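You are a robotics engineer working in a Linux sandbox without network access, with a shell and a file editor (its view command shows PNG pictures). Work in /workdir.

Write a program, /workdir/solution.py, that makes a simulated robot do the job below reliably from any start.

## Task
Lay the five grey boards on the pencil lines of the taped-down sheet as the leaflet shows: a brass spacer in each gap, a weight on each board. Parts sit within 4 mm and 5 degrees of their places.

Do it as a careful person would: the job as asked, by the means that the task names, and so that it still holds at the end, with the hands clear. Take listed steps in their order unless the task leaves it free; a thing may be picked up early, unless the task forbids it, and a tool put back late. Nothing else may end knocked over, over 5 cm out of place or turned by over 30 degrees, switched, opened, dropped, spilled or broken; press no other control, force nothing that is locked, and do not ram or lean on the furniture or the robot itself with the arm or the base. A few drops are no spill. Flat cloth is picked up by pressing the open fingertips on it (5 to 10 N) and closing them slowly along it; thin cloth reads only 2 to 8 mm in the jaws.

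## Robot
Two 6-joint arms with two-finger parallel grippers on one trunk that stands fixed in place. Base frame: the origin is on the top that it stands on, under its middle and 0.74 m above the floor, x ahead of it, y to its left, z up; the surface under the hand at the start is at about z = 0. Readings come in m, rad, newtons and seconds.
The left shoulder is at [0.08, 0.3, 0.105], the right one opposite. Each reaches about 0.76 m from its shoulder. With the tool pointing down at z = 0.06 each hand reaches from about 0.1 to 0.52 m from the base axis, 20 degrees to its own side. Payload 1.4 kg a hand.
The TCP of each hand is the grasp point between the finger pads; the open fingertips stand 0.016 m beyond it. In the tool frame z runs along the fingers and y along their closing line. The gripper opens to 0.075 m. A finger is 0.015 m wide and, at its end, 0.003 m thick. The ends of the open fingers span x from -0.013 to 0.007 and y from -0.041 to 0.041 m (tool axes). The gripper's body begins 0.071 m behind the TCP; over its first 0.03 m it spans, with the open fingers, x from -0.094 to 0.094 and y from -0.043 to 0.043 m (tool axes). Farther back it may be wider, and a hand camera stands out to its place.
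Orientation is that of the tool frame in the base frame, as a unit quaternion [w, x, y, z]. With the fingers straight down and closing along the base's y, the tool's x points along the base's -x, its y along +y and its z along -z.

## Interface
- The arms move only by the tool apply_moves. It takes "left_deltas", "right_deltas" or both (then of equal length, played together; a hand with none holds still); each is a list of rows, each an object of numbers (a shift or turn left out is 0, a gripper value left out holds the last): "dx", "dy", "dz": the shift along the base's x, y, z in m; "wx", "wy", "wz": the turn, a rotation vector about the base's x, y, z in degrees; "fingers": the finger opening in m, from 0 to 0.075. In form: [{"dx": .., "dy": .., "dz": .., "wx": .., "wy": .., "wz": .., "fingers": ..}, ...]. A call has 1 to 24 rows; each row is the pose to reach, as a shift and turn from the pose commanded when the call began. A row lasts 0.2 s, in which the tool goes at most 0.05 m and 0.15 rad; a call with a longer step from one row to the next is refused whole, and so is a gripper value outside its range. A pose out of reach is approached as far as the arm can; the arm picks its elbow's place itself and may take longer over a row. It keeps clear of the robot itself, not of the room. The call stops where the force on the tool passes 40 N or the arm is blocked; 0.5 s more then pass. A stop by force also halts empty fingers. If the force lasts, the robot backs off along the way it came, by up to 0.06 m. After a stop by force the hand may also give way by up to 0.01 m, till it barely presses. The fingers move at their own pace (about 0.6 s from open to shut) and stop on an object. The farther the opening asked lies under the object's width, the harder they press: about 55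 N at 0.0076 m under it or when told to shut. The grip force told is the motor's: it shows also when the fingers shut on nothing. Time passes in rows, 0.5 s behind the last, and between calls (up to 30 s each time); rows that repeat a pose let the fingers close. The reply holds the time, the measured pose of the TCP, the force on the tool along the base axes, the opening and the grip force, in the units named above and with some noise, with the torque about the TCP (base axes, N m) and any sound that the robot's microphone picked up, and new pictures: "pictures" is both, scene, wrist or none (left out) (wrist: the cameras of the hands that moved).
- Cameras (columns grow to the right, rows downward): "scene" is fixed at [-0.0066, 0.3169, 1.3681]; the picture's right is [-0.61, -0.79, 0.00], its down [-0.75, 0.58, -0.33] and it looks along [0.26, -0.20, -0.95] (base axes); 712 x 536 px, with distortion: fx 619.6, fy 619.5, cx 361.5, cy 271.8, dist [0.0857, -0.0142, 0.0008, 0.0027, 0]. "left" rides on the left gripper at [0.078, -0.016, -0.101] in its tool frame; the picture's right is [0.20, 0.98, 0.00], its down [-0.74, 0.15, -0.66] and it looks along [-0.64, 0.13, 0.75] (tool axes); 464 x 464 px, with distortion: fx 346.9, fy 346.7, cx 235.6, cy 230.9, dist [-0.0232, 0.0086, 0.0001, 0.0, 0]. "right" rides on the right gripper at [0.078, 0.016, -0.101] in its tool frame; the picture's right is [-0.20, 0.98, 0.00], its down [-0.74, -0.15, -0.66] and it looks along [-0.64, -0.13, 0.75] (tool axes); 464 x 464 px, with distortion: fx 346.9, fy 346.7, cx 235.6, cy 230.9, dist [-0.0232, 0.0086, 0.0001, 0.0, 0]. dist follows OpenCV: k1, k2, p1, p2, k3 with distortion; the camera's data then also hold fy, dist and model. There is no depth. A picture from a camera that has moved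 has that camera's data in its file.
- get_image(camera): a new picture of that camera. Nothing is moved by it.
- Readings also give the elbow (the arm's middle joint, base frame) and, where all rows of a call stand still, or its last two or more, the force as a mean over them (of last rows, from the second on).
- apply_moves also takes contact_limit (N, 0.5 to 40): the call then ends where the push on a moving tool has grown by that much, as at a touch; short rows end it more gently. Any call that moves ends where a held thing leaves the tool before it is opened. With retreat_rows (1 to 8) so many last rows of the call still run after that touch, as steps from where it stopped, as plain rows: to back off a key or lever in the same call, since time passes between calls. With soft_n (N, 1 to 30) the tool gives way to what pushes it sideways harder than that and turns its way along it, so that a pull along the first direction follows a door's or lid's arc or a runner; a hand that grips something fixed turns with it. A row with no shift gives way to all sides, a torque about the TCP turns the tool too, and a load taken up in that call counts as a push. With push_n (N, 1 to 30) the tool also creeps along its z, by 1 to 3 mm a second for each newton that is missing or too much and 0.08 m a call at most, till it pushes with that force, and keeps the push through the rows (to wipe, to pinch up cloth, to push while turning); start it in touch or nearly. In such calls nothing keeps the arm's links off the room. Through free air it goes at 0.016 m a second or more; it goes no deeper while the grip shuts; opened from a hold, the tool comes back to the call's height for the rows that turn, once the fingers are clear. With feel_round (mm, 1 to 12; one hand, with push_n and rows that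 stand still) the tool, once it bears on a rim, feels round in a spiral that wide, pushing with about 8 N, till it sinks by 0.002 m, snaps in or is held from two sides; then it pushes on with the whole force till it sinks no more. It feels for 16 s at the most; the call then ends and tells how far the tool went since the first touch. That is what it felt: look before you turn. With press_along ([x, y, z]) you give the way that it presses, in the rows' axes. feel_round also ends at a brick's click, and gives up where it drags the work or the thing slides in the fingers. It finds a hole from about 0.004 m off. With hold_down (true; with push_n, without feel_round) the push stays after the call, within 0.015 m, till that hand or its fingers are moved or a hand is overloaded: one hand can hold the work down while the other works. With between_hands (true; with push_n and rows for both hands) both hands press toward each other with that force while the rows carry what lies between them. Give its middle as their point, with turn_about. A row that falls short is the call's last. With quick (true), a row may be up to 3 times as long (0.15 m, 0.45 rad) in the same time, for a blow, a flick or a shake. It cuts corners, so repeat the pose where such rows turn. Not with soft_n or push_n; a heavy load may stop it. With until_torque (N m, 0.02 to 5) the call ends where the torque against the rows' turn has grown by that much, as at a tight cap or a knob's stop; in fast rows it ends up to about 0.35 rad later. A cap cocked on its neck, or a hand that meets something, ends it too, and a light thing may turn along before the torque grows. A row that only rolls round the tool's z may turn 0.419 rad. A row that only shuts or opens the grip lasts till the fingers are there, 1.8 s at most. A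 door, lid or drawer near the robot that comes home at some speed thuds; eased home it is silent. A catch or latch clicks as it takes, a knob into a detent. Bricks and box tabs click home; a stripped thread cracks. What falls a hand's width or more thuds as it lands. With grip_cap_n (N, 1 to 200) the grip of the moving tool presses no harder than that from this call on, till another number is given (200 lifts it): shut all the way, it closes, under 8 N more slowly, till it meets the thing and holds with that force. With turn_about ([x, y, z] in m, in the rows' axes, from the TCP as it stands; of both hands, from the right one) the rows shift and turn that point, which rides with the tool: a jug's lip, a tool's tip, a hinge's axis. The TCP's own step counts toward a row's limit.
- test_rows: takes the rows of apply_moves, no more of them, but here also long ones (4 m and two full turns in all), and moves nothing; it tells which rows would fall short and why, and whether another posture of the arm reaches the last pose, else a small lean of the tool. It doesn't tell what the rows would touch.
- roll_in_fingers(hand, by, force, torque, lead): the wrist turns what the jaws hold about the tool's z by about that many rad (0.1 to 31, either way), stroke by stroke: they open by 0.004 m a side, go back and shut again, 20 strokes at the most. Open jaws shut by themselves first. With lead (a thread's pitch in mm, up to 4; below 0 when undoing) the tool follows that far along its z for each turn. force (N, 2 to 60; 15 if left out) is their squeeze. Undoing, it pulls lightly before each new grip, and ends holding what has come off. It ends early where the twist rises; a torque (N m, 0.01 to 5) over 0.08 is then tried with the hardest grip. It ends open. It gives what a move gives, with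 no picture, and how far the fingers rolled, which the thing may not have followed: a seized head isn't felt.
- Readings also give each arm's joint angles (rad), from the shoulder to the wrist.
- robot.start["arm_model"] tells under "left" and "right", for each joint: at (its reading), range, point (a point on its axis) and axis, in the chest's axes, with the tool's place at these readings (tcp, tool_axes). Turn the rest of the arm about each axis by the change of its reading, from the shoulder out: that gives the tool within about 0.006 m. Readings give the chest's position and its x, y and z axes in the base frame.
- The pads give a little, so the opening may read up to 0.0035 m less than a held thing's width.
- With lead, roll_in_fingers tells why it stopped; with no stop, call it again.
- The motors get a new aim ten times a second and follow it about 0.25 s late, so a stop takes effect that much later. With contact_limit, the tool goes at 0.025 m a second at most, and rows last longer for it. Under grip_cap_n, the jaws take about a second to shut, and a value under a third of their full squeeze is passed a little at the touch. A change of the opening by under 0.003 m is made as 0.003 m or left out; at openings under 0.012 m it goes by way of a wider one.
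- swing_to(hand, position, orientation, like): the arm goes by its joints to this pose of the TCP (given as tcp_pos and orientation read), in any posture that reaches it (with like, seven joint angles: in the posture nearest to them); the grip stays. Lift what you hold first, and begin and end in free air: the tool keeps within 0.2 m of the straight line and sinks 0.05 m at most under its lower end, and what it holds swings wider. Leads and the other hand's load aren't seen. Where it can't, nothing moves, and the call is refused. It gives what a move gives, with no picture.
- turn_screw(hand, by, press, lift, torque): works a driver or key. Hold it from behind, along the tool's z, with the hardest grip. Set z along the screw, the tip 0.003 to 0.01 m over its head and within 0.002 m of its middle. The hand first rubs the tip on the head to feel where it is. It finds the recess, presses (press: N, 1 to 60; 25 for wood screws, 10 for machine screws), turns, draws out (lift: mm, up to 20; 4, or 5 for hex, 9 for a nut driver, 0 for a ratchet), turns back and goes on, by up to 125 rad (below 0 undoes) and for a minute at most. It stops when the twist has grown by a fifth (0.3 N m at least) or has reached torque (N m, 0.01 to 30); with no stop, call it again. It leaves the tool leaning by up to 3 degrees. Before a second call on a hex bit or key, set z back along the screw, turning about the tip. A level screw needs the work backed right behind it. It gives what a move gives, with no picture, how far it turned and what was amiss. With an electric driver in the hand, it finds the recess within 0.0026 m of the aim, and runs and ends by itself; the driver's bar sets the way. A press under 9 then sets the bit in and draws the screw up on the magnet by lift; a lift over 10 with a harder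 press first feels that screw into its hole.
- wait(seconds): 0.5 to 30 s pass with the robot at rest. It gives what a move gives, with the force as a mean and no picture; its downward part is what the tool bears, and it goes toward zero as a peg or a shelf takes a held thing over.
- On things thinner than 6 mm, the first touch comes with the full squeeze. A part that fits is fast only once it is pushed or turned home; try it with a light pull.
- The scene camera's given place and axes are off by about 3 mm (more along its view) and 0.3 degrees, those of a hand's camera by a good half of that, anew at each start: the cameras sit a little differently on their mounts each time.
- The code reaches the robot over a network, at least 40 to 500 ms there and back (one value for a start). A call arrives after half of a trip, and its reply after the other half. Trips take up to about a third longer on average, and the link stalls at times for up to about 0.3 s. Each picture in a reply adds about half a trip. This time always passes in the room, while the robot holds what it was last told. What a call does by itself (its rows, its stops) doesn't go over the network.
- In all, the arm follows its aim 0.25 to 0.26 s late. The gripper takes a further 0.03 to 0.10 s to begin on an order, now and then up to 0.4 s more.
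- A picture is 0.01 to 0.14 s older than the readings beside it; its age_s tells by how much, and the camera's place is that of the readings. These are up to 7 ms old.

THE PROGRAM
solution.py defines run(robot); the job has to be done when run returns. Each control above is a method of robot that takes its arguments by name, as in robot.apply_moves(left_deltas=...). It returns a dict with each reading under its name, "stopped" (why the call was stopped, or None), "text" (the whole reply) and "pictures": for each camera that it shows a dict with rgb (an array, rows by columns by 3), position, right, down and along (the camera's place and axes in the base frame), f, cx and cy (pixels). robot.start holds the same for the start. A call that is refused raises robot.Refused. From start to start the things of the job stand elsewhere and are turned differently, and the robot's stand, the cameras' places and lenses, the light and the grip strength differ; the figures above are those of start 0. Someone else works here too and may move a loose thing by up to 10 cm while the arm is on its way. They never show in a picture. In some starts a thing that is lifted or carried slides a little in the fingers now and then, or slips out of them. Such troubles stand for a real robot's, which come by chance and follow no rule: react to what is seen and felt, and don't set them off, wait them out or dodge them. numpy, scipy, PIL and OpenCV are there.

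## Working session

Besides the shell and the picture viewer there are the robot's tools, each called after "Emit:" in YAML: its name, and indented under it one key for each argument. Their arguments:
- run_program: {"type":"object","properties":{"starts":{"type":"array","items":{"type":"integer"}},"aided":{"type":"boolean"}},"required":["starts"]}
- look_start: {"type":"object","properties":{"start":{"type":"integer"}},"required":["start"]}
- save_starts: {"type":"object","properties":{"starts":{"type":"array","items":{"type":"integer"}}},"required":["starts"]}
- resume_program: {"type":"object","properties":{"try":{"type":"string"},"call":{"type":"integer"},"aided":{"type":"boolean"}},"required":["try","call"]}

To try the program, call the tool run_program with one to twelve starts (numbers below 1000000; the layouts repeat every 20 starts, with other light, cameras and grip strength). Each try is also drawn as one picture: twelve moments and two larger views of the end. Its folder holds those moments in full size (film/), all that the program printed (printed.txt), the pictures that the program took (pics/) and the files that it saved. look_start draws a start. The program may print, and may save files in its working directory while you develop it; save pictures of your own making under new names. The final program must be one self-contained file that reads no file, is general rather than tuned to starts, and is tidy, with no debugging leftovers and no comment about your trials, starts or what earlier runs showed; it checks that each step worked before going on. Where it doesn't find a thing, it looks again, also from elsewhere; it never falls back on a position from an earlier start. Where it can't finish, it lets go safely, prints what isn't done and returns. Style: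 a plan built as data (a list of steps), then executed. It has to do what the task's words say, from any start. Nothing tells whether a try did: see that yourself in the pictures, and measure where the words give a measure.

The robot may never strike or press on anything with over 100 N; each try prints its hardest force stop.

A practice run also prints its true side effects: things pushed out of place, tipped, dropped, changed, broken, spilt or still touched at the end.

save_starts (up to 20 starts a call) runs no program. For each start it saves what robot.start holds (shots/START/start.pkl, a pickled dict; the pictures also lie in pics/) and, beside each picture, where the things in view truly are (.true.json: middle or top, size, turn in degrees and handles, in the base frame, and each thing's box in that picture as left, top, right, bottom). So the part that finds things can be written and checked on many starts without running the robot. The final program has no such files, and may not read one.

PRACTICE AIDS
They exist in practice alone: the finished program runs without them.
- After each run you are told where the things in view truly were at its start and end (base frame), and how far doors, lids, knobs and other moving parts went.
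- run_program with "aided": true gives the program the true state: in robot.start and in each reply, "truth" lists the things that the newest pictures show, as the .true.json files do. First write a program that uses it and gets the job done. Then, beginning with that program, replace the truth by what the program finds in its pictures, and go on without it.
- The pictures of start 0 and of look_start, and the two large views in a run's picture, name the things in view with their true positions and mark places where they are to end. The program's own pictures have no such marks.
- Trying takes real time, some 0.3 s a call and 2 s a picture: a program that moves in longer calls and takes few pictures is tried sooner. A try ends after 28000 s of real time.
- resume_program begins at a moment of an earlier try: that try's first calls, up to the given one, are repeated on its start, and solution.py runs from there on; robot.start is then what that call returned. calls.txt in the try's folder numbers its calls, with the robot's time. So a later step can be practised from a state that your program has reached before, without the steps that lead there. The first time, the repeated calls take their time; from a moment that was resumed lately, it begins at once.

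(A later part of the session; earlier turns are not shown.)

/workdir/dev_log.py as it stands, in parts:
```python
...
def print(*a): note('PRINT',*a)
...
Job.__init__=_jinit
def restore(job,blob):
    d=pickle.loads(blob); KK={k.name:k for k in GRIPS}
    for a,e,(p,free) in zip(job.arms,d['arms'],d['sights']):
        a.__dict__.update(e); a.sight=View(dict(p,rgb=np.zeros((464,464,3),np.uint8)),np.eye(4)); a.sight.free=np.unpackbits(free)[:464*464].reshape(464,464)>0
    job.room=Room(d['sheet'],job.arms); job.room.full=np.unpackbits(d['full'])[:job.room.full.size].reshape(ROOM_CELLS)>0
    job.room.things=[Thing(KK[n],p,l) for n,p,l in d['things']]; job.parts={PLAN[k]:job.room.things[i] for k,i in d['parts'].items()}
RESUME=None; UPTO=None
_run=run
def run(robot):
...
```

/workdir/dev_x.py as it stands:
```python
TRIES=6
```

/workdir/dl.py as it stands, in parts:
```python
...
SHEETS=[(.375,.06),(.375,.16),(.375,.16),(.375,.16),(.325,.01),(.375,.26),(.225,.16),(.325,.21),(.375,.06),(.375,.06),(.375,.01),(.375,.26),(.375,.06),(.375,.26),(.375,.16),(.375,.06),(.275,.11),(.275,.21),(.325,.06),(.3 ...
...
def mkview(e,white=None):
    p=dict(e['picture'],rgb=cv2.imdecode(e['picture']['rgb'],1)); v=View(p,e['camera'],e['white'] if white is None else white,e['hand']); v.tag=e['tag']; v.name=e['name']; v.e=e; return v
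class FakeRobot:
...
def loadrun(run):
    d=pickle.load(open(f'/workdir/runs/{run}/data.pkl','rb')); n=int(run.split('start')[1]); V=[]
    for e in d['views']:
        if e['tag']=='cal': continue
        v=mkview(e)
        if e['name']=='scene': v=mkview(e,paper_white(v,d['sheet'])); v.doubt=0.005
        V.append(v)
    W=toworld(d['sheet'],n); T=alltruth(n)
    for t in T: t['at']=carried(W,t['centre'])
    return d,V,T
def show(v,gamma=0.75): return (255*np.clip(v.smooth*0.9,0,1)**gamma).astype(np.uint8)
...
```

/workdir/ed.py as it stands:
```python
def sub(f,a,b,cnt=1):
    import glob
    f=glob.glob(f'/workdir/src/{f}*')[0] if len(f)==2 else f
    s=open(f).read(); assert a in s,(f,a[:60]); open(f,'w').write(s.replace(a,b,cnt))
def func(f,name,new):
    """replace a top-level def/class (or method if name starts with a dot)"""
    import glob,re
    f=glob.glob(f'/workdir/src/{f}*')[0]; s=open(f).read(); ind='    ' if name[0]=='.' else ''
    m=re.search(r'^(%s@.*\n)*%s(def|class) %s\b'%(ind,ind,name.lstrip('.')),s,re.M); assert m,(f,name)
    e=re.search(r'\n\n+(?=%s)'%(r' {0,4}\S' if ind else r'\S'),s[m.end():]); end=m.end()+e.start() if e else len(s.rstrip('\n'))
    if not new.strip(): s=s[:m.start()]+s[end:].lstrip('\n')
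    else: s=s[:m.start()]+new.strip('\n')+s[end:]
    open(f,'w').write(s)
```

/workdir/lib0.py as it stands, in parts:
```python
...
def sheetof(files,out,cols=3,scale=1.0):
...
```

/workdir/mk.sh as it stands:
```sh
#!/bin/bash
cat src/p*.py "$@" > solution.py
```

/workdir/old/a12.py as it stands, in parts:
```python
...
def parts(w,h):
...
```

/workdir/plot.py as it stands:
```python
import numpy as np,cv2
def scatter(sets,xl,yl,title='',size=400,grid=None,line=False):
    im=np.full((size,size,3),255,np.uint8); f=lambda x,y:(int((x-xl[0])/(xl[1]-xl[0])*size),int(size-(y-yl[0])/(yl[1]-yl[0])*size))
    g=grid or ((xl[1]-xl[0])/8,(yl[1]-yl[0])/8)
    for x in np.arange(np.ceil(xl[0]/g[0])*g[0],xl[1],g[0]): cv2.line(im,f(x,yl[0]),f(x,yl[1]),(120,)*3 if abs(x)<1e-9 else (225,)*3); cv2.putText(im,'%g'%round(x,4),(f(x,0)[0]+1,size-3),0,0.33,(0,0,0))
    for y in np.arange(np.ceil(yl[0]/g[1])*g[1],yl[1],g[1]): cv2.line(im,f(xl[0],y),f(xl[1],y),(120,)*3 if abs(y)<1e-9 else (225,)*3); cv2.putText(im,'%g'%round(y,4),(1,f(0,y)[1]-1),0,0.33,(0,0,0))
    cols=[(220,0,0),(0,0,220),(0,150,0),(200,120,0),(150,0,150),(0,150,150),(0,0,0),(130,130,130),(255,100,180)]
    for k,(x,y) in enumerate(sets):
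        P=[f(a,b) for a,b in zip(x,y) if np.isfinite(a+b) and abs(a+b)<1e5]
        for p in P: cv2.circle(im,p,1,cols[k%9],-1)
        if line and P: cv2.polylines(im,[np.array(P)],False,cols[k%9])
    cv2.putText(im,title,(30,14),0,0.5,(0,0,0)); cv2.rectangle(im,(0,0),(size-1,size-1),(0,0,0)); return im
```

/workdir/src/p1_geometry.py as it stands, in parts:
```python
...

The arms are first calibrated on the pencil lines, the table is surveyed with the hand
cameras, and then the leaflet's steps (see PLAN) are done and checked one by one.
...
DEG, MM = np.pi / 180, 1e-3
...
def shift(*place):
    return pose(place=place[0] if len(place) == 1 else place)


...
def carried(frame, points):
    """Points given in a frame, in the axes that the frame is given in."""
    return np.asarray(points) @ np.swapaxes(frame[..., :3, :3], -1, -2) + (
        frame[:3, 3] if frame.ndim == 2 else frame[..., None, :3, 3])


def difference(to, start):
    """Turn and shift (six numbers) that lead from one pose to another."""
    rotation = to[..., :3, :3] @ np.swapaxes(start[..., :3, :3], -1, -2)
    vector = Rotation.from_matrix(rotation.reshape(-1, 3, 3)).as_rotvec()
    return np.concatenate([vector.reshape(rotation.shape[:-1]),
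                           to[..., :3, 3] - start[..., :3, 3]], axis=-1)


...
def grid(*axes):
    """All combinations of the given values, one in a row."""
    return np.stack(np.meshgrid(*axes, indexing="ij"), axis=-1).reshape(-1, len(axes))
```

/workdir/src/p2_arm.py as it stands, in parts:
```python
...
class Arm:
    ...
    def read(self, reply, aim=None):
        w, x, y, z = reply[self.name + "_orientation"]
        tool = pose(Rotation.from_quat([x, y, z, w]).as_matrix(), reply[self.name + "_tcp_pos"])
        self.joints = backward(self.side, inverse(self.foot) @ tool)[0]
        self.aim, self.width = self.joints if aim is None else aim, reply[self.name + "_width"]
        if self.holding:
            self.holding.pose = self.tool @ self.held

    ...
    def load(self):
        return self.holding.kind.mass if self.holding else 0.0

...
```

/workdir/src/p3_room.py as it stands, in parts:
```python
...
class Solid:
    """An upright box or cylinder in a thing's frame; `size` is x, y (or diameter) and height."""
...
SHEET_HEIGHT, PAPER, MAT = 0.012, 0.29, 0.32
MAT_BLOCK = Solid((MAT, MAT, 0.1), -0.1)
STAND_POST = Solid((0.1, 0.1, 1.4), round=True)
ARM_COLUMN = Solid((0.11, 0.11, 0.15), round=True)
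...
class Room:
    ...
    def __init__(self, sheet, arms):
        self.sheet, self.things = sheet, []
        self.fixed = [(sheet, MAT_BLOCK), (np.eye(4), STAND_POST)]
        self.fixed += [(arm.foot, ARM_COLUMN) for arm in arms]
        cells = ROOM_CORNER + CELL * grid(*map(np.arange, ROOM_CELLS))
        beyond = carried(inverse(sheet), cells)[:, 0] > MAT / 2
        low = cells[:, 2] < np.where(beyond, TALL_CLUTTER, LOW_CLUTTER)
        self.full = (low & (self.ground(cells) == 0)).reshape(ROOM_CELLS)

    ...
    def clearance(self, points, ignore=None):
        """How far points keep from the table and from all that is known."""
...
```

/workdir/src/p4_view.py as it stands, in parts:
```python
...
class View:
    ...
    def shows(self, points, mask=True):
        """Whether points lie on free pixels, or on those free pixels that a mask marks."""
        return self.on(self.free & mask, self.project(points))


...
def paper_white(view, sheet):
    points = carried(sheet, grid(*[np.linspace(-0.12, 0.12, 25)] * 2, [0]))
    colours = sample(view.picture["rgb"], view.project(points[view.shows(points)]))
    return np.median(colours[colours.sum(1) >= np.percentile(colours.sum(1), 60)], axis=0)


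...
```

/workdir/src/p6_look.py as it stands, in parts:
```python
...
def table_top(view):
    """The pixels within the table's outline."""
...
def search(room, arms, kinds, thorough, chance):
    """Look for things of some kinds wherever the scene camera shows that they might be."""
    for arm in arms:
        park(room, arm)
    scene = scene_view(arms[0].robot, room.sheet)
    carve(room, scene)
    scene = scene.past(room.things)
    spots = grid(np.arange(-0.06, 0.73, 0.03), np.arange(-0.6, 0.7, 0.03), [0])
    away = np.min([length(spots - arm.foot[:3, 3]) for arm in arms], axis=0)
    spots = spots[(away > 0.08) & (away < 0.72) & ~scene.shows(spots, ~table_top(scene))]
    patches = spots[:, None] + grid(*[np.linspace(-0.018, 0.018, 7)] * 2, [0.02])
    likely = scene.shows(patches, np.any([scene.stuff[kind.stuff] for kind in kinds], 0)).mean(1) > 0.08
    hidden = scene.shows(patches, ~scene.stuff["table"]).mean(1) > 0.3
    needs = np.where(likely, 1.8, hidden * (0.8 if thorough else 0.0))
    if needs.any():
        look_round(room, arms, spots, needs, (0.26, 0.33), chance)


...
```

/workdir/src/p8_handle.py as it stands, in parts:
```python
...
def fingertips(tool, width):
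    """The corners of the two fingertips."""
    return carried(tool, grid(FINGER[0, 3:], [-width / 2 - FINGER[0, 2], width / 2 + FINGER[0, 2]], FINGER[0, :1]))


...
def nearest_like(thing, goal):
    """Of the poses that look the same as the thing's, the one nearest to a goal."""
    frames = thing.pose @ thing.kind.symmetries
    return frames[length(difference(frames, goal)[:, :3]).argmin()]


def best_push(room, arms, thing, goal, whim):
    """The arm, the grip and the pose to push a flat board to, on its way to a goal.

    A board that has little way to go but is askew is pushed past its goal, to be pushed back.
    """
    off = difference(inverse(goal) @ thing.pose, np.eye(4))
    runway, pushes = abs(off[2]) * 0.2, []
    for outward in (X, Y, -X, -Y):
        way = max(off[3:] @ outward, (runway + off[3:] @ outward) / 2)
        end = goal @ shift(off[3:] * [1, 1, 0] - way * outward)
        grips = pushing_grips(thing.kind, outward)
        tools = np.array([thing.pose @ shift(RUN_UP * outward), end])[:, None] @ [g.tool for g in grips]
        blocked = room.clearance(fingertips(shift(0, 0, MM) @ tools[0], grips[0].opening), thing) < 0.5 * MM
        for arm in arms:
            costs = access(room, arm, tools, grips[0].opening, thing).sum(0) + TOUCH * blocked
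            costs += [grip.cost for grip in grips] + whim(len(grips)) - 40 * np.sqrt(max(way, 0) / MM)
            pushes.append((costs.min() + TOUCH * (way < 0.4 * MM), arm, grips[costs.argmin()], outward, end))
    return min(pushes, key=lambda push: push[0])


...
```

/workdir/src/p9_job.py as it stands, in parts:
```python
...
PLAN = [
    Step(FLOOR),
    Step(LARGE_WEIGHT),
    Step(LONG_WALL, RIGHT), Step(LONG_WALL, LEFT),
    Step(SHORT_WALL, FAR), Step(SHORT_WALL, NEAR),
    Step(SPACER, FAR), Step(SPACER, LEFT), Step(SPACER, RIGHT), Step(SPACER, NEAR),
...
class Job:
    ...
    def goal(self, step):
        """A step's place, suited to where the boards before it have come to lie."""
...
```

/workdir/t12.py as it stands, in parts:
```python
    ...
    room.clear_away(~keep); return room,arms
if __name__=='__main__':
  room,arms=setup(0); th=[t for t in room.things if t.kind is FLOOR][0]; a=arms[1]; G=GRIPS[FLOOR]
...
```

View /workdir/v/a.png

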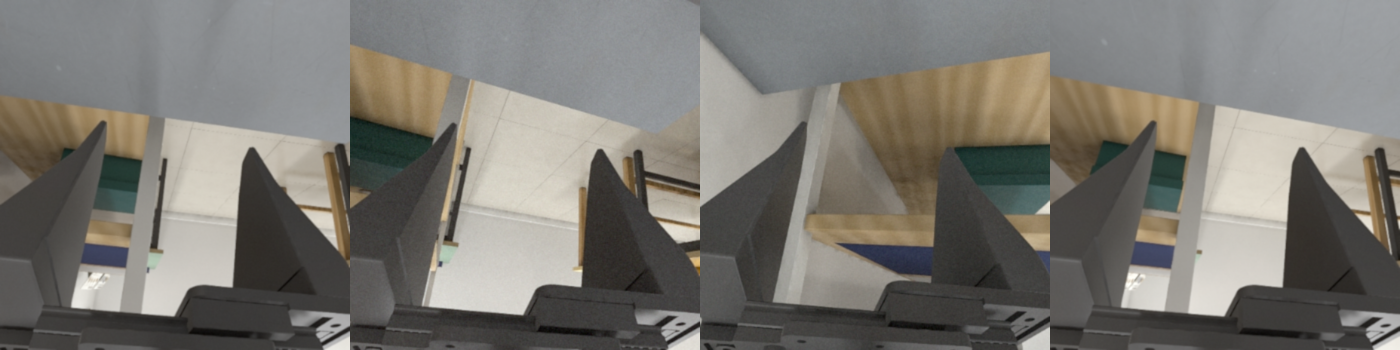

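```bash
cd /workdir && cat > t17.py <<'E'
from dl import *
ims=[]
for f in sorted(glob.glob('runs/*/data.pkl')):
    try: d=pickle.load(open(f,'rb')); e=[e for e in d['views'] if e['name']=='scene'][0]
    except Exception as x: continue
    n=int(f.split('start')[1].split('/')[0])
    if d.get('sheet') is None: continue
    v=mkview(e); v=mkview(e,paper_white(v,d['sheet'])); top=table_top(v)
    xs,ys=np.arange(-0.4,0.9,0.005),np.arange(-0.8,1.1,0.005); P=grid(xs,ys,[0]); m=v.shows(P,top).reshape(len(xs),-1); inv=v.shows(P).reshape(len(xs),-1)
    sx,sy=SHEETS[n%20]
    print(f[5:16],'left edge rel sheet',[round(ys[m[np.searchsorted(xs,sx+dx)]].max()-sy,2) if m[np.searchsorted(xs,sx+dx)].any() else None for dx in(-.4,-.3,-.15,0,.15,.3)],'near/far',[round(xs[m[:,np.searchsorted(ys,sy+dy)]][[0,-1]][k]-sx,2) for k in (0,1) for dy in(-.5,0,.4)])
    im=show(v); im[~top]//=2; ims.append(cv2.resize(im,(267,201),interpolation=cv2.INTER_AREA))
sheetof(ims[:18],'v/a.png',6)
E
python3 t17.py | sed 's/np.float64//g'
```

```text
007_start0/ left edge rel sheet [(0.37), (0.48), (0.53), (0.54), (0.54), (0.54)] near/far [(-0.43), (-0.43), (-0.37), (0.35), (0.36), (0.36)]
007_start1/ left edge rel sheet [(0.42), (0.47), (0.54), (0.54), (0.54), (0.53)] near/far [(-0.74), (-0.57), (-0.42), (0.36), (0.36), (0.36)]
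007_start10 left edge rel sheet [(0.53), (0.53), (0.53), (0.53), (0.53), (0.53)] near/far [(-0.28), (-0.43), (-0.43), (0.36), (0.36), (0.36)]
007_start11 left edge rel sheet [(0.33), (0.4), (0.5), (0.54), (0.54), (0.54)] near/far [(-0.43), (-0.43), (-0.29), (0.37), (0.37), (0.36)]
007_start12 left edge rel sheet [(0.51), (0.51), (0.51), (0.51), (0.51), (0.51)] near/far [(-0.43), (-0.43), (-0.43), (0.35), (0.34), (0.32)]
007_start13 left edge rel sheet [(0.53), (0.53), (0.53), (0.53), (0.53), (0.53)] near/far [(-0.42), (-0.42), (-0.41), (0.36), (0.37), (0.36)]
007_start16 left edge rel sheet [(0.54), (0.54), (0.54), (0.54), (0.53), (0.53)] near/far [(-0.36), (-0.44), (-0.43), (0.35), (0.36), (0.35)]Traceback (most recent call last):
  File "/workdir/t17.py", line 11, in <module>
    print(f[5:16],'left edge rel sheet',[round(ys[m[np.searchsorted(xs,sx+dx)]].max()-sy,2) if m[np.searchsorted(xs,sx+dx)].any() else None for dx in(-.4,-.3,-.15,0,.15,.3)],'near/far',[round(xs[m[:,np.searchsorted(ys,sy+dy)]][[0,-1]][k]-sx,2) for k in (0,1) for dy in(-.5,0,.4)])
                                                                                                                                                                                                ~~~~~~~~~~~~~~~~~~~~~~~~~~~~~~~~~~^^^^^^^^
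IndexError: index 0 is out of bounds for axis 0 with size 0
```

View /workdir/v/a.png

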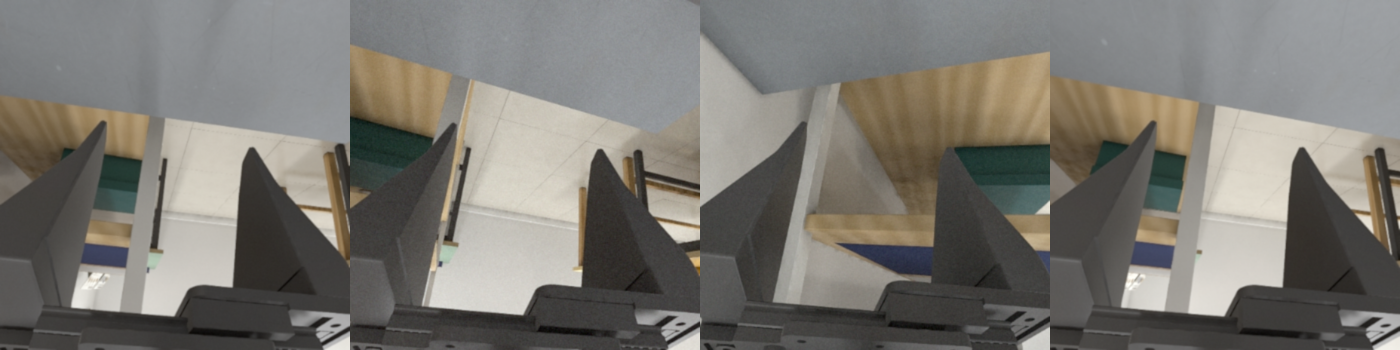

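```bash
cd /workdir && python3 - <<'E'
from ed import *
sub('p3','''STAND_POST =''','''# The table's edges as seen from the sheet; walls and shelves may stand at the far and left ones.
TABLE_NEAR, TABLE_FAR, TABLE_LEFT = -0.44, 0.375, 0.55
WALL_BLOCK = Solid((2, 2, 2), -1)
STAND_POST =''')
sub('p3','''        self.fixed += [(arm.foot''','''        self.fixed += [(sheet @ shift(TABLE_FAR + 1, 0, 0), WALL_BLOCK),
                       (sheet @ shift(0, TABLE_LEFT + 1.02, 0), WALL_BLOCK)]
        self.fixed += [(arm.foot''')
func('p6','table_top','')
sub('p6','''    spots = grid(np.arange(-0.06, 0.73, 0.03), np.arange(-0.6, 0.7, 0.03), [0])
''','''    spots = carried(room.sheet, grid(np.arange(TABLE_NEAR + 0.02, TABLE_FAR - 0.01, 0.03),
                                     np.arange(TABLE_LEFT - 0.04, -0.75, -0.03), [-SHEET_HEIGHT]))
''')
sub('p6',"(away < 0.72) & ~scene.shows(spots, ~table_top(scene))]","(away < 0.72) & (spots[:, 0] > -0.08) & (spots[:, 1] > -0.62)]")
sub('p8','''        blocked = room.clearance(fingertips(shift(0, 0, MM) @ tools[0], grips[0].opening), thing) < 0.5 * MM
''','''        tips = fingertips(shift(0, 0, 1.5 * MM) @ tools[0], grips[0].opening)
        blocked = room.clearance(tips, thing).min(-1) < 0.5 * MM
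''')
E
cat > t18.py <<'E'
# offline: call planners from a checkpoint
from dl import *
src=open('dev_log.py').read(); exec(src[src.index('def restore'):src.index('RESUME=None')])
def loadjob(run,call):
    d=pickle.load(open(f'runs/{run}/data.pkl','rb')); job=Job(FakeRobot(int(run.split('start')[1]))); restore(job,d['points'][call]); return job,d
if __name__=='__main__':
    job,d=loadjob('010_start5',138); t=job.parts[PLAN[0]]; g=job.goal(PLAN[0]); t.pose=nearest_like(t,g)
    for i in range(3):
        c,arm,grip,out,end=best_push(job.room,job.arms,t,g,lambda n:0); print(c,arm.name,out,grip.cost,difference(end,g)[3:]*1e3); t.pose=end
E
python3 t18.py; ./mk.sh dev_log.py dev_x.py
```

```text
Traceback (most recent call last):
  File "/workdir/t18.py", line 9, in <module>
    c,arm,grip,out,end=best_push(job.room,job.arms,t,g,lambda n:0); print(c,arm.name,out,grip.cost,difference(end,g)[3:]*1e3); t.pose=end
                       ~~~~~~~~~^^^^^^^^^^^^^^^^^^^^^^^^^^^^^^^^^^
  File "/workdir/src/p8_handle.py", line 140, in best_push
    costs += [grip.cost for grip in grips] + whim(len(grips)) - 40 * np.sqrt(max(way, 0) / MM)
             ~~~~~~~~~~~~~~~~~~~~~~~~~~~~~~^~~~~~~~~~~~~~~~~~
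TypeError: can only concatenate list (not "int") to list
```

Emit:
run_program:
  starts: [0,10,18,3]
  aided: true

```text
start 0: the program ran to its end; ended at 877 s after 456 calls; force stops 0; side effects: none; picture: runs/013_start0/film.png
truly, at the start (base frame, m): grey floor board middle [0.515, -0.3, 0.061], turned 0.0 degrees; long wall board middle [0.47, 0.391, 0.021], turned -90.0 degrees; long wall board middle [0.472, 0.3, 0.021], turned -92.0 degrees; short wall board middle [0.316, 0.389, 0.021], turned -95.0 degrees; short wall board middle [0.315, 0.306, 0.021], turned -92.0 degrees; brass spacer middle [0.366, -0.197, 0.019], turned 102.0 degrees; brass spacer middle [0.35, -0.116, 0.012], turned -90.0 degrees; brass spacer middle [0.25, -0.217, 0.016], turned -139.0 degrees; brass spacer middle [0.158, -0.242, 0.012], turned 124.0 degrees; large iron weight middle [0.442, -0.179, 0.022], turned 1.0 degrees; small iron weight middle [0.383, -0.362, 0.022], turned 47.0 degrees; small iron weight middle [0.58, -0.19, 0.022], turned -31.0 degrees; small iron weight middle [0.441, -0.283, 0.022], turned -69.0 degrees; small iron weight middle [0.589, -0.29, 0.022], turned -124.0 degrees; six-sided bottom board middle [0.33, -0.475, 0.059], turned -180.0 degrees; pressing pad middle [0.465, -0.475, 0.015], turned -90.0 degrees
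truly, at the end (base frame, m): grey floor board middle [0.375, 0.06, 0.013], turned -90.0 degrees; long wall board middle [0.375, -0.028, 0.013], turned -90.0 degrees; long wall board middle [0.373, 0.146, 0.013], turned -90.0 degrees; short wall board middle [0.277, 0.06, 0.013], turned -180.0 degrees; short wall board middle [0.483, 0.062, 0.013], turned -179.0 degrees; brass spacer middle [0.443, 0.058, 0.024], turned -180.0 degrees; brass spacer middle [0.35, -0.116, 0.012], turned -90.0 degrees; brass spacer middle [0.25, -0.217, 0.016], turned -139.0 degrees; brass spacer middle [0.158, -0.242, 0.012], turned 124.0 degrees; large iron weight middle [0.372, 0.059, 0.036], turned 10.0 degrees; small iron weight middle [0.383, -0.362, 0.022], turned 47.0 degrees; small iron weight middle [0.58, -0.19, 0.022], turned -31.0 degrees; small iron weight middle [0.441, -0.283, 0.022], turned -69.0 degrees; small iron weight middle [0.589, -0.29, 0.022], turned -124.0 degrees; six-sided bottom board middle [0.33, -0.475, 0.059], turned -180.0 degrees; small wall board middle [0.31, -0.615, 0.029], turned -90.0 degrees

start 10: the program ran to its end; ended at 1836 s after 785 calls; force stops 0; side effects: none; picture: runs/013_start10/film.png
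truly, at the start (base frame, m): grey floor board middle [0.515, -0.35, 0.061], turned 0.0 degrees; long wall board middle [0.472, 0.34, 0.021], turned -88.0 degrees; long wall board middle [0.47, 0.248, 0.021], turned -96.0 degrees; short wall board middle [0.326, 0.336, 0.021], turned -85.0 degrees; short wall board middle [0.322, 0.248, 0.021], turned -80.0 degrees; brass spacer middle [0.336, -0.166, 0.009], turned 104.0 degrees; brass spacer middle [0.169, -0.114, 0.012], turned 42.0 degrees; brass spacer middle [0.391, -0.428, 0.012], turned -71.0 degrees; brass spacer middle [0.189, -0.375, 0.012], turned -126.0 degrees; large iron weight middle [0.586, -0.241, 0.022], turned 57.0 degrees; small iron weight middle [0.683, -0.296, 0.022], turned -47.0 degrees; small iron weight middle [0.555, -0.43, 0.022], turned 170.0 degrees; small iron weight middle [0.463, -0.172, 0.022], turned -140.0 degrees; small iron weight middle [0.442, -0.23, 0.022], turned -124.0 degrees; six-sided bottom board middle [0.33, -0.525, 0.059], turned -180.0 degrees; pressing pad middle [0.465, -0.525, 0.015], turned -90.0 degrees
truly, at the end (base frame, m): grey floor board middle [0.375, 0.011, 0.013], turned -90.0 degrees; long wall board middle [0.375, -0.076, 0.013], turned -90.0 degrees; long wall board middle [0.47, 0.248, 0.021], turned -96.0 degrees; short wall board middle [0.326, 0.336, 0.021], turned -85.0 degrees; short wall board middle [0.322, 0.248, 0.021], turned -80.0 degrees; brass spacer middle [0.336, -0.166, 0.009], turned 104.0 degrees; brass spacer middle [0.169, -0.114, 0.012], turned 42.0 degrees; brass spacer middle [0.391, -0.428, 0.012], turned -71.0 degrees; brass spacer middle [0.189, -0.375, 0.012], turned -126.0 degrees; large iron weight middle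 [0.373, 0.009, 0.036], turned 58.0 degrees; small iron weight middle [0.683, -0.296, 0.022], turned -47.0 degrees; small iron weight middle [0.555, -0.43, 0.022], turned 170.0 degrees; small iron weight middle [0.463, -0.172, 0.022], turned -140.0 degrees; small iron weight middle [0.442, -0.23, 0.022], turned -124.0 degrees; six-sided bottom board middle [0.33, -0.525, 0.059], turned -180.0 degrees; small wall board middle [0.31, -0.665, 0.029], turned -90.0 degrees

start 18: the program ran to its end; ended at 851 s after 384 calls; force stops 0; side effects: none; picture: runs/013_start18/film.png
truly, at the start (base frame, m): grey floor board middle [0.465, -0.3, 0.061], turned 0.0 degrees; long wall board middle [0.419, 0.391, 0.021], turned -96.0 degrees; long wall board middle [0.422, 0.3, 0.021], turned -92.0 degrees; short wall board middle [0.275, 0.389, 0.021], turned -99.0 degrees; short wall board middle [0.278, 0.298, 0.021], turned -81.0 degrees; brass spacer middle [0.148, -0.227, 0.012], turned -147.0 degrees; brass spacer middle [0.193, -0.196, 0.009], turned -2.0 degrees; brass spacer middle [0.31, -0.286, 0.02], turned 95.0 degrees; brass spacer middle [0.489, -0.187, 0.012], turned -85.0 degrees; large iron weight middle [0.353, -0.347, 0.022], turned 107.0 degrees; small iron weight middle [0.38, -0.208, 0.022], turned 128.0 degrees; small iron weight middle [0.418, -0.35, 0.022], turned 174.0 degrees; small iron weight middle [0.617, -0.342, 0.022], turned -172.0 degrees; small iron weight middle [0.624, -0.212, 0.022], turned 162.0 degrees; pressing pad middle [0.415, -0.475, 0.015], turned -90.0 degrees; leaflet middle [0.6, 0.08, 0.133], turned -91.0 degrees
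truly, at the end (base frame, m): grey floor board middle [0.324, 0.06, 0.013], turned -90.0 degrees; long wall board middle [0.324, -0.028, 0.013], turned -90.0 degrees; long wall board middle [0.325, 0.147, 0.013], turned -90.0 degrees; short wall board middle [0.421, 0.06, 0.013], turned -180.0 degrees; short wall board middle [0.227, 0.059, 0.013], turned -180.0 degrees; brass spacer middle [0.148, -0.227, 0.012], turned -147.0 degrees; brass spacer middle [0.193, -0.196, 0.009], turned -2.0 degrees; brass spacer middle [0.392, 0.058, 0.024], turned -180.0 degrees; brass spacer middle [0.326, 0.118, 0.024], turned -90.0 degrees; large iron weight middle [0.321, 0.059, 0.036], turned 149.0 degrees; small iron weight middle [0.38, -0.208, 0.022], turned 128.0 degrees; small iron weight middle [0.418, -0.35, 0.022], turned 174.0 degrees; small iron weight middle [0.617, -0.342, 0.022], turned -172.0 degrees; small iron weight middle [0.624, -0.212, 0.022], turned 162.0 degrees; six-sided bottom board middle [0.28, -0.475, 0.059], turned -180.0 degrees; small wall board middle [0.26, -0.615, 0.029], turned -90.0 degrees
crash

start 3: the program ran to its end; ended at 1462 s after 745 calls; force stops 0; side effects: none; picture: runs/013_start3/film.png
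truly, at the start (base frame, m): grey floor board middle [0.515, -0.2, 0.061], turned 0.0 degrees; long wall board middle [0.472, 0.49, 0.021], turned -88.0 degrees; long wall board middle [0.472, 0.4, 0.021], turned -92.0 degrees; short wall board middle [0.314, 0.492, 0.021], turned -85.0 degrees; short wall board middle [0.313, 0.405, 0.021], turned -87.0 degrees; brass spacer middle [0.147, -0.164, 0.012], turned 87.0 degrees; brass spacer middle [0.266, -0.148, 0.019], turned 103.0 degrees; small iron weight middle [0.399, -0.266, 0.022], turned -40.0 degrees; small iron weight middle [0.189, -0.11, 0.022], turned -151.0 degrees; six-sided bottom board middle [0.33, -0.375, 0.059], turned -180.0 degrees; pressing pad middle [0.465, -0.375, 0.015], turned -90.0 degrees; small wall board middle [0.382, -0.515, 0.029], turned -90.0 degrees; small wall board middle [0.418, -0.515, 0.029], turned -90.0 degrees; small wall board middle [0.346, -0.515, 0.029], turned -90.0 degrees; small wall board middle [0.454, -0.515, 0.029], turned -90.0 degrees; small wall board middle [0.31, -0.515, 0.029], turned -90.0 degrees
truly, at the end (base frame, m): grey floor board middle [0.376, 0.159, 0.013], turned -90.0 degrees; long wall board middle [0.374, 0.072, 0.013], turned -90.0 degrees; long wall board middle [0.374, 0.246, 0.013], turned -90.0 degrees; short wall board middle [0.277, 0.16, 0.013], turned 179.0 degrees; short wall board middle [0.474, 0.159, 0.013], turned -1.0 degrees; brass spacer middle [0.373, 0.218, 0.024], turned 90.0 degrees; brass spacer middle [0.306, 0.16, 0.024], turned 180.0 degrees; large iron weight middle [0.374, 0.161, 0.036], turned -80.0 degrees; small iron weight middle [0.375, 0.246, 0.036], turned 59.0 degrees; small iron weight middle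 [0.47, 0.16, 0.036], turned -117.0 degrees; small iron weight middle [0.273, 0.156, 0.036], turned 40.0 degrees; small wall board middle [0.31, -0.515, 0.029], turned -90.0 degrees; six-sided bottom board middle [0.33, -0.375, 0.059], turned -180.0 degrees; small wall board middle [0.346, -0.515, 0.029], turned -90.0 degrees; small wall board middle [0.382, -0.515, 0.029], turned -90.0 degrees; small wall board middle [0.418, -0.515, 0.029], turned -90.0 degrees
```

```bash
cd /workdir; cat > ev.py <<'E'
# compact events: ev.py run [from] [to]
import sys,re
run=sys.argv[1]; a=int(sys.argv[2]) if len(sys.argv)>2 else 0; b=int(sys.argv[3]) if len(sys.argv)>3 else 10**9
out=''
for l in open(f'runs/{run}/events.txt'):
    m=re.match(r'\s*(\d+)\s+(\d+) (.*)',l)
    if not m:
        if 'Error' in l or 'Trouble' in l: out+=' !!'+l.strip()[:150]
        continue
    n,t,x=int(m[1]),m[2],m[3].strip()
    if not a<=n<=b or x.startswith('calibrated'): continue
    if x.startswith('ADVANCE'): w=x.split(); out+=f'\n{n} {w[1][:2]}{w[2][:2] if w[2][0]!="(" else ""}{x.split("(")[1][:1].upper()}:'
    elif x.startswith('MOVE'): m=re.match(r'.*\[(.*)\] (\w)\w+ cost (\d+) tilt (\d+) w (\S+) (\w)',x); out+=f' {m[2].upper()}c{m[3]}t{m[4]}w{float(m[5])*1e3:.0f}{"" if m[6]=="f" else ">"}'
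    elif x.startswith('fit'):
        m=re.match(r'fit (\w)\w+ .*? \[(\d+).*?\] (\S+) \[(.*)\] \[(.*)\]',x); d=[float(v) for v in m[4].split()]; r=[float(v) for v in m[5].split()]
        out+=f' {m[1]}{m[2]}({m[3][1:]},{sum(v*v for v in d)**.5:.0f}mm,{sum(v*v for v in r)**.5:.0f}°)'
    elif x.startswith('picked'): out+=f' w{float(x.split()[-1])*1e3:.1f}'
    elif x.startswith('pushed'): out+=' push'+x.split()[1][0].upper()+re.sub(r'[ .]','',x[x.index('['):x.index(']')+1]).replace('-0','0')+'t'+x.split('tilt ')[1].split()[0]
    elif x=='put': out+=' put'
    elif x.startswith('=>'): out+=' =>'+x[8:]
    elif x.startswith('PRINT'): out+=' !'+x.split(': ',1)[-1][:70]
    elif x.startswith('stock'): out+=' stock%d'%(len(x.split())-2)
    elif x.startswith('STOP'): out+=' STOP'
    else: out+=' '+x[:100]
print(out)
E
python3 ev.py 013_start0; python3 ev.py 013_start3
```

```text
 stock13
107 flboM: Rc11t20w2 l48(.03,2mm,2°) !the floor board is not where it was thought to be stock14
121 flboM: Rc29t30w2 l54(.50,3mm,1°) w1.9 put l56(.91,13mm,4°) => 9.80 [5.0 11.7 -0.1] [0.0 -0.1 3.7]
145 flboM: l58(.93,0mm,0°) pushL[010]t4 l60(.91,1mm,0°) => 4.21 [5.5 0.1 0.1] [0.1 0.1 -0.1]
163 flboM: l62(.79,1mm,0°) pushL[100]t15 l64(.79,1mm,0°) => 0.29 [-0.4 -0.1 0.4] [-0.2 -0.0 -0.0]
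179 laweM: Rc2t20w18 l66(.86,1mm,0°) w17.2 p68(.67,0mm,1°) p69(.70,0mm,0°) put l70(.68,3mm,2°) => 0.21 [-0.5 0.1 -3.0] [-0.3 -0.3 -2.0]
204 lowaR: Lc14t10w50 l72(.94,2mm,0°) w49.6 p74(.67,2mm,0°) p75(.65,1mm,0°) put l76(.75,2mm,1°) => 0.84 [1.7 0.1 0.4] [0.2 0.6 -0.6]
228 lowaL: Lc15t20w50 l78(.88,1mm,0°) w49.2 p80(.58,1mm,0°) p81(.49,1mm,1°) put l82(.89,4mm,0°) => 2.00 [4.0 -1.1 -0.3] [0.1 -0.2 0.2]
251 lowaL: l84(.82,1mm,0°) pushL[100]t15 l86(.76,2mm,1°) => 0.75 [-1.4 -1.0 0.7] [-0.3 0.4 -0.1]
267 shwaF: Lc15t10w50 l88(.95,0mm,0°) w49.4 p90(.88,1mm,0°) p91(.86,0mm,0°) put l92(.88,2mm,1°) => 0.67 [0.9 -0.7 1.2] [0.7 -0.0 -0.3]
291 shwaN: Lc13t1w50 l94(.95,2mm,1°) w49.6 p96(.46,0mm,0°) p97(.74,0mm,0°) put l98(.90,1mm,1°) => 0.48 [0.5 -0.2 -0.1] [0.9 -0.4 -0.1]
313 spF: Rc4t31w12 l100(.75,2mm,4°) w11.8 p102(.75,1mm,1°) p103(.74,0mm,1°) put l104(.78,2mm,3°) => 1.40 [-1.0 1.4 -1.7] [2.0 -2.6 0.4]
335 spF: Rc6t45w12 l106(.76,2mm,2°) w11.3 p108(.77,1mm,2°) p109(.77,0mm,1°) put l110(.75,4mm,3°) => 2.31 [-2.8 -0.9 -2.8] [0.2 -3.0 -0.8]
359 spF: Lc11t46w12 l112(.68,4mm,6°) w11.2 p114(.76,1mm,1°) p115(.78,1mm,1°) put l116(.75,4mm,1°) => 1.54 [3.4 0.6 -1.7] [-0.6 -0.5 -0.8]
386 spF: Rc7t42w12 l118(.75,4mm,5°) w11.6 p120(.74,3mm,2°) p121(.74,1mm,1°) put l122(.77,4mm,3°) => 1.94 [-3.0 0.5 -2.3] [0.3 -2.6 1.2]
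411 spF: Rc8t45w12 l124(.76,0mm,0°) w11.5 p126(.76,2mm,3°) p127(.77,0mm,1°) put l128(.77,3mm,5°) => 2.58 [1.4 0.6 -3.1] [0.5 -5.3 0.7]
432 spF: Rc12t38w12 l130(.84,3mm,4°) w11.8 p132(.72,2mm,1°) p133(.73,0mm,0°) put l134(.78,2mm,2°) => 1.45 [1.0 0.1 -1.7] [0.5 -2.0 0.1] !spacer (far side) and all after it. END 136 views
 stock13
113 flboM: Rc15t30w2 l51(.74,1mm,0°) w1.8 put l53(.93,12mm,3°) => 9.26 [2.0 11.9 -0.2] [0.1 0.0 -3.4]
136 flboM: l55(.80,1mm,0°) pushL[010]t0 l57(.78,2mm,1°) => 2.70 [2.6 -2.3 0.3] [-0.2 -0.4 -0.3]
156 flboM: l59(.86,0mm,0°) pushL[100]t15 l61(.79,1mm,0°) => 2.12 [-0.9 -2.6 0.1] [0.1 -0.1 0.1]
172 flboM: l63(.87,0mm,0°) pushL[0-10]t21 l65(.85,0mm,0°) => 0.50 [-0.6 0.1 0.4] [0.1 0.2 -0.3]
188 laweM: Rc3t38w18 l67(.75,2mm,4°) w17.2 p69(.67,2mm,1°) p70(.65,0mm,1°) put l71(.76,5mm,2°) => 1.92 [-3.0 -3.0 -2.5] [0.3 -0.5 2.2]
213 laweM: Lc1t10w18 l73(.76,3mm,1°) w17.2 p75(.68,0mm,1°) p76(.68,0mm,0°) put l77(.75,3mm,1°) => 0.31 [0.4 0.5 -2.8] [-0.5 -0.5 1.1]
236 lowaR: Lc14t10w50 l79(.93,2mm,1°) w49.4 p81(.66,1mm,0°) p82(.75,1mm,0°) put l83(.76,1mm,1°) => 0.51 [0.8 0.4 0.6] [0.9 -0.4 -0.1]
258 lowaL: Lc16t30w50 l85(.89,1mm,0°) w49.4 p87(.52,1mm,1°) p88(.65,1mm,1°) put l89(.84,2mm,1°) => 1.32 [1.5 -1.5 -0.7] [0.0 -0.4 -0.6]
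281 lowaL: l91(.84,1mm,1°) pushL[100]t16 l93(.83,1mm,1°) => 1.46 [0.0 -1.8 -0.3] [-0.3 -0.1 -0.4]
299 lowaL: l95(.88,1mm,0°) pushL[100]t16 l97(.88,1mm,0°) => 1.43 [-1.3 -1.9 -0.6] [-0.1 0.0 -0.1]
317 lowaL: l99(.85,1mm,1°) pushL[-100]t3 l101(.88,1mm,1°) => 1.71 [0.2 -2.3 -1.0] [-0.5 -0.4 -0.2]
332 lowaL: l103(.85,1mm,0°) pushL[100]t16 l105(.84,1mm,0°) => 1.49 [0.2 -2.0 -0.2] [-0.1 -0.0 -0.2]
349 shwaF: Lc18t10w50 l107(.94,1mm,0°) w49.4 p109(.59,0mm,0°) p110(.76,1mm,0°) put l111(.79,1mm,1°) => 0.68 [0.3 0.8 0.1] [-0.2 -0.5 0.2]
371 shwaN: Lc13t10w50 l113(.93,1mm,0°) w49.4 p115(.52,1mm,0°) p116(.79,0mm,0°) put l117(.81,2mm,0°) => 0.85 [0.1 1.1 1.1] [0.4 0.0 -0.1]
394 spF: Lc4t33w26 l119(.66,2mm,1°) w25.5 p121(.78,1mm,2°) p122(.49,1mm,1°) put l123(.81,1mm,4°) => 1.15 [-1.2 0.7 -0.3] [1.9 -0.5 -3.5]
416 spF: Lc5t38w26 l125(.81,1mm,1°) w25.5 p127(.74,2mm,1°) p128(.31,0mm,0°) !the spacer does not show in the fingers p129(.71,0mm,0°) p130(.73,0mm,1°) put stock13
452 spF: Lc4t2w12 l136(.81,2mm,3°) w11.7 p138(.73,1mm,1°) p139(.74,2mm,1°) put l140(.87,3mm,2°) => 1.21 [2.7 0.2 0.2] [-0.3 -1.9 -0.0]
476 spL: Lc4t23w26 l142(.72,5mm,4°) w25.5 p144(.76,2mm,1°) p145(.84,1mm,1°) put l146(.69,2mm,1°) => 0.74 [-1.6 -0.7 0.0] [0.6 -0.3 0.2]
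500 spR: Rc5t21w26 l148(.75,3mm,2°) w25.5 p150(.57,2mm,1°) p151(.67,0mm,1°) put l152(.76,3mm,11°) => 2.66 [2.4 1.0 2.2] [10.6 0.1 -0.4]
524 spR: Lc5t29w26 l154(.72,2mm,4°) w25.5 p156(.87,1mm,3°) p157(.68,0mm,0°) put l158(.71,1mm,4°) => 0.88 [-0.6 1.3 -0.1] [3.5 0.4 -0.0]
548 spN: stock14 Rc6t40w26 l163(.68,3mm,5°) w25.5 p165(.12,1mm,1°) p166(.69,1mm,0°) put l167(.63,7mm,9°) => 3.90 [-0.3 7.0 2.4] [4.0 -0.2 -7.7]
578 spN: Rc4t43w12 l169(.84,2mm,4°) w11.2 p171(.80,1mm,1°) p172(.79,1mm,0°) put l173(.85,4mm,1°) => 1.79 [3.9 -1.2 -1.1] [0.3 1.2 0.2]
602 spN: Rc7t42w12 l175(.82,3mm,1°) w11.2 p177(.74,0mm,0°) p178(.84,1mm,0°) put l179(.79,1mm,2°) => 0.55 [1.1 -0.3 -0.7] [0.8 1.5 -0.4]
627 smweF: Lc2t20w18 l181(.79,6mm,7°) w16.9 p183(.73,1mm,1°) p184(.65,0mm,1°) put l185(.76,3mm,5°) => 0.72 [0.3 -1.5 -2.5] [1.1 -0.8 -4.5]
652 smweL: Lc3t31w18 l187(.69,3mm,2°) w16.9 p189(.77,4mm,1°) p190(.75,1mm,0°) put l191(.75,4mm,6°) => 1.38 [-3.0 0.2 -1.9] [-0.8 -1.5 4.7]
675 smweL: Lc2t2w18 l193(.62,3mm,3°) w16.9 p195(.78,2mm,1°) p196(.57,1mm,1°) put l197(.58,4mm,2°) => 1.19 [1.1 -2.4 -2.8] [1.4 -0.0 -1.4]
696 smweR: Rc2t21w18 l199(.80,3mm,8°) w16.9 p201(.78,1mm,1°) p202(.66,0mm,1°) put l203(.59,2mm,8°) => 0.42 [0.8 -0.4 -1.6] [-0.4 1.6 2.2]
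721 smweN: Rc2t30w18 l205(.86,3mm,4°) w16.9 p207(.74,1mm,1°) p208(.74,1mm,1°) put l209(.61,3mm,3°) => 0.43 [0.1 0.9 -2.4] [-0.0 -0.4 2.7] END 211 views
```

```bash
cd /workdir && python3 ev.py 013_start10; python3 ev.py 013_start18; grep -A30 CRASH runs/013_start18/events.txt | tail -12
```

```text
 stock14
103 flboM: Rc14t20w2 l45(.48,2mm,1°) !the floor board is not where it was thought to be stock14
117 flboM: Rc16t11w2 l51(.52,4mm,1°) w2.1 put l53(.91,4mm,1°) => 3.43 [0.8 4.4 -0.5] [0.1 0.0 -0.7]
141 flboM: l55(.88,1mm,1°) pushL[010]t1 l57(.88,2mm,0°) => 1.56 [0.8 1.9 -0.2] [0.1 0.2 -0.4]
160 flboM: l59(.91,1mm,0°) pushL[010]t4 l61(.87,2mm,0°) => 1.21 [0.4 1.5 0.3] [0.2 0.0 0.0]
176 laweM: Rc2t30w18 l63(.40,5mm,1°) !the large weight is not where it was thought to be stock14
192 laweM: Rc2t30w18 l69(.47,3mm,3°) !the large weight is not where it was thought to be stock14
206 laweM: Rc4t38w18 l75(.85,7mm,1°) w17.1 p77(.53,1mm,0°) p78(.56,1mm,1°) put l79(.72,10mm,4°) => 4.47 [-9.1 -3.8 -2.4] [-0.0 -0.1 -3.7]
230 laweM: Rc3t10w18 l81(.68,2mm,6°) w17.1 p83(.70,1mm,0°) p84(.62,0mm,0°) put l85(.74,2mm,3°) => 0.20 [0.2 0.4 -2.2] [0.3 -0.4 2.6]
254 lowaR: Lc15t20w50 l87(.94,1mm,0°) w49.6 p89(.52,0mm,0°) p90(.41,0mm,0°) put l91(.71,1mm,0°) => 0.47 [-0.6 -0.6 -0.6] [0.1 0.4 0.1]
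278 lowaL: stock14 stock15 !no long wall was found stock15
373 lowaL: stock15 stock18 Lc21t19w50 l171(.30,11mm,1°) !the long wall is not where it was thought to be stock16
471 lowaL: stock16 stock17 !no long wall was found stock16
561 lowaL: stock16 stock18 Lc19t10w50 l254(.28,11mm,1°) !the long wall is not where it was thought to be stock17
666 lowaL: stock17 stock18 !no long wall was found stock18
764 lowaL: Lc28t9w50 l303(.12,4mm,3°) !the long wall is not where it was thought to be stock18 !long wall (left side) and all after it. END 310 views
 stock14
103 flboM: Rc13t4w2 l46(.33,2mm,1°) !the floor board is not where it was thought to be stock14
118 flboM: Rc14t11w2 l52(.69,1mm,1°) w2.0 put l54(.89,3mm,1°) => 2.37 [-1.4 2.7 0.2] [-0.1 0.3 -0.5]
141 flboM: l56(.91,0mm,0°) pushL[010]t1 l58(.93,2mm,0°) => 1.82 [-1.1 2.1 0.3] [0.3 -0.1 -0.0]
160 flboM: l60(.87,1mm,0°) pushL[010]t4 l62(.93,2mm,0°) => 1.51 [-1.1 1.6 0.2] [0.4 -0.0 -0.0]
175 flboM: l64(.93,0mm,0°) pushL[010]t0 l66(.92,1mm,0°) => 1.19 [-1.5 0.1 -0.5] [-0.1 0.1 -0.0]
190 laweM: Rc1t20w18 l68(.85,3mm,3°) w17.2 p70(.69,0mm,1°) p71(.72,0mm,1°) put l72(.81,3mm,2°) => 0.62 [-1.4 -0.0 -2.6] [0.3 -0.9 1.6]
215 lowaR: Lc13t10w50 l74(.93,1mm,0°) w49.5 p76(.67,0mm,0°) p77(.78,0mm,0°) put l78(.87,1mm,1°) => 0.53 [0.8 0.6 -0.0] [0.6 0.2 -0.3]
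239 lowaL: Lc15t20w50 l80(.91,1mm,0°) w49.5 p82(.80,0mm,0°) p83(.63,0mm,0°) put l84(.77,2mm,0°) => 0.72 [-1.4 -0.6 1.3] [-0.0 0.4 0.0]
260 shwaF: Lc18t10w50 l86(.95,1mm,1°) w49.2 p88(.86,2mm,0°) p89(.84,0mm,0°) put l90(.90,1mm,0°) => 0.22 [-0.1 0.1 0.7] [0.4 0.1 0.1]
282 shwaN: Lc16t0w50 l92(.95,1mm,0°) w49.7 p94(.49,0mm,0°) p95(.61,0mm,0°) put l96(.80,1mm,1°) => 0.48 [-0.7 0.1 1.1] [-0.6 -0.7 0.3]
303 spF: Rc4t4w12 l98(.87,4mm,3°) w11.6 p100(.84,2mm,1°) p101(.81,1mm,1°) put l102(.90,2mm,1°) => 0.84 [1.8 -0.5 1.0] [-1.2 0.0 0.4]
329 spL: Rc10t29w26 l104(.70,3mm,2°) w25.6 p106(.80,3mm,1°) p107(.56,1mm,1°) put l108(.72,6mm,3°) => 2.69 [-1.3 -4.8 2.6] [2.8 -0.6 0.5]
352 spL: Rc5t31w26 l110(.71,1mm,0°) w25.6 p112(.84,1mm,2°) p113(.55,0mm,1°) put l114(.78,2mm,4°) => 0.86 [1.3 1.1 -0.2] [3.4 -0.7 -0.7]
374 spR: Lc13t27w12 l116(.84,3mm,2°) !the left arm stopped short (left hand out of reach, approached as far  CRASH avel(room, arm, arm.postures(tool @ shift(0, 0, -APPROACH)), opening) !!raise Trouble(f"the {self.name} arm stopped short ({stopped})") !!<run_path>.Trouble: the left arm stopped short (left hand out of reach, approached as far as the arm can) !!raise Trouble(f"the {self.name} arm stopped short ({stopped})") !!<run_path>.Trouble: the left arm stopped short (left hand out of reach, approached as far as the arm can) END 118 views
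    if not job.lay(step):
           ~~~~~~~^^^^^^
  File "solution.py", line 1726, in lay
    self.recover(step)
    ~~~~~~~~~~~~^^^^^^
  File "solution.py", line 1769, in recover
    arm.follow([raised(arm, arm.joints, 0.04)])
    ~~~~~~~~~~^^^^^^^^^^^^^^^^^^^^^^^^^^^^^^^^^
  File "solution.py", line 298, in follow
    self.send(path + leads + self.sag(path), **options)
    ~~~~~~~~~^^^^^^^^^^^^^^^^^^^^^^^^^^^^^^^^^^^^^^^^^^
  File "solution.py", line 287, in send
```

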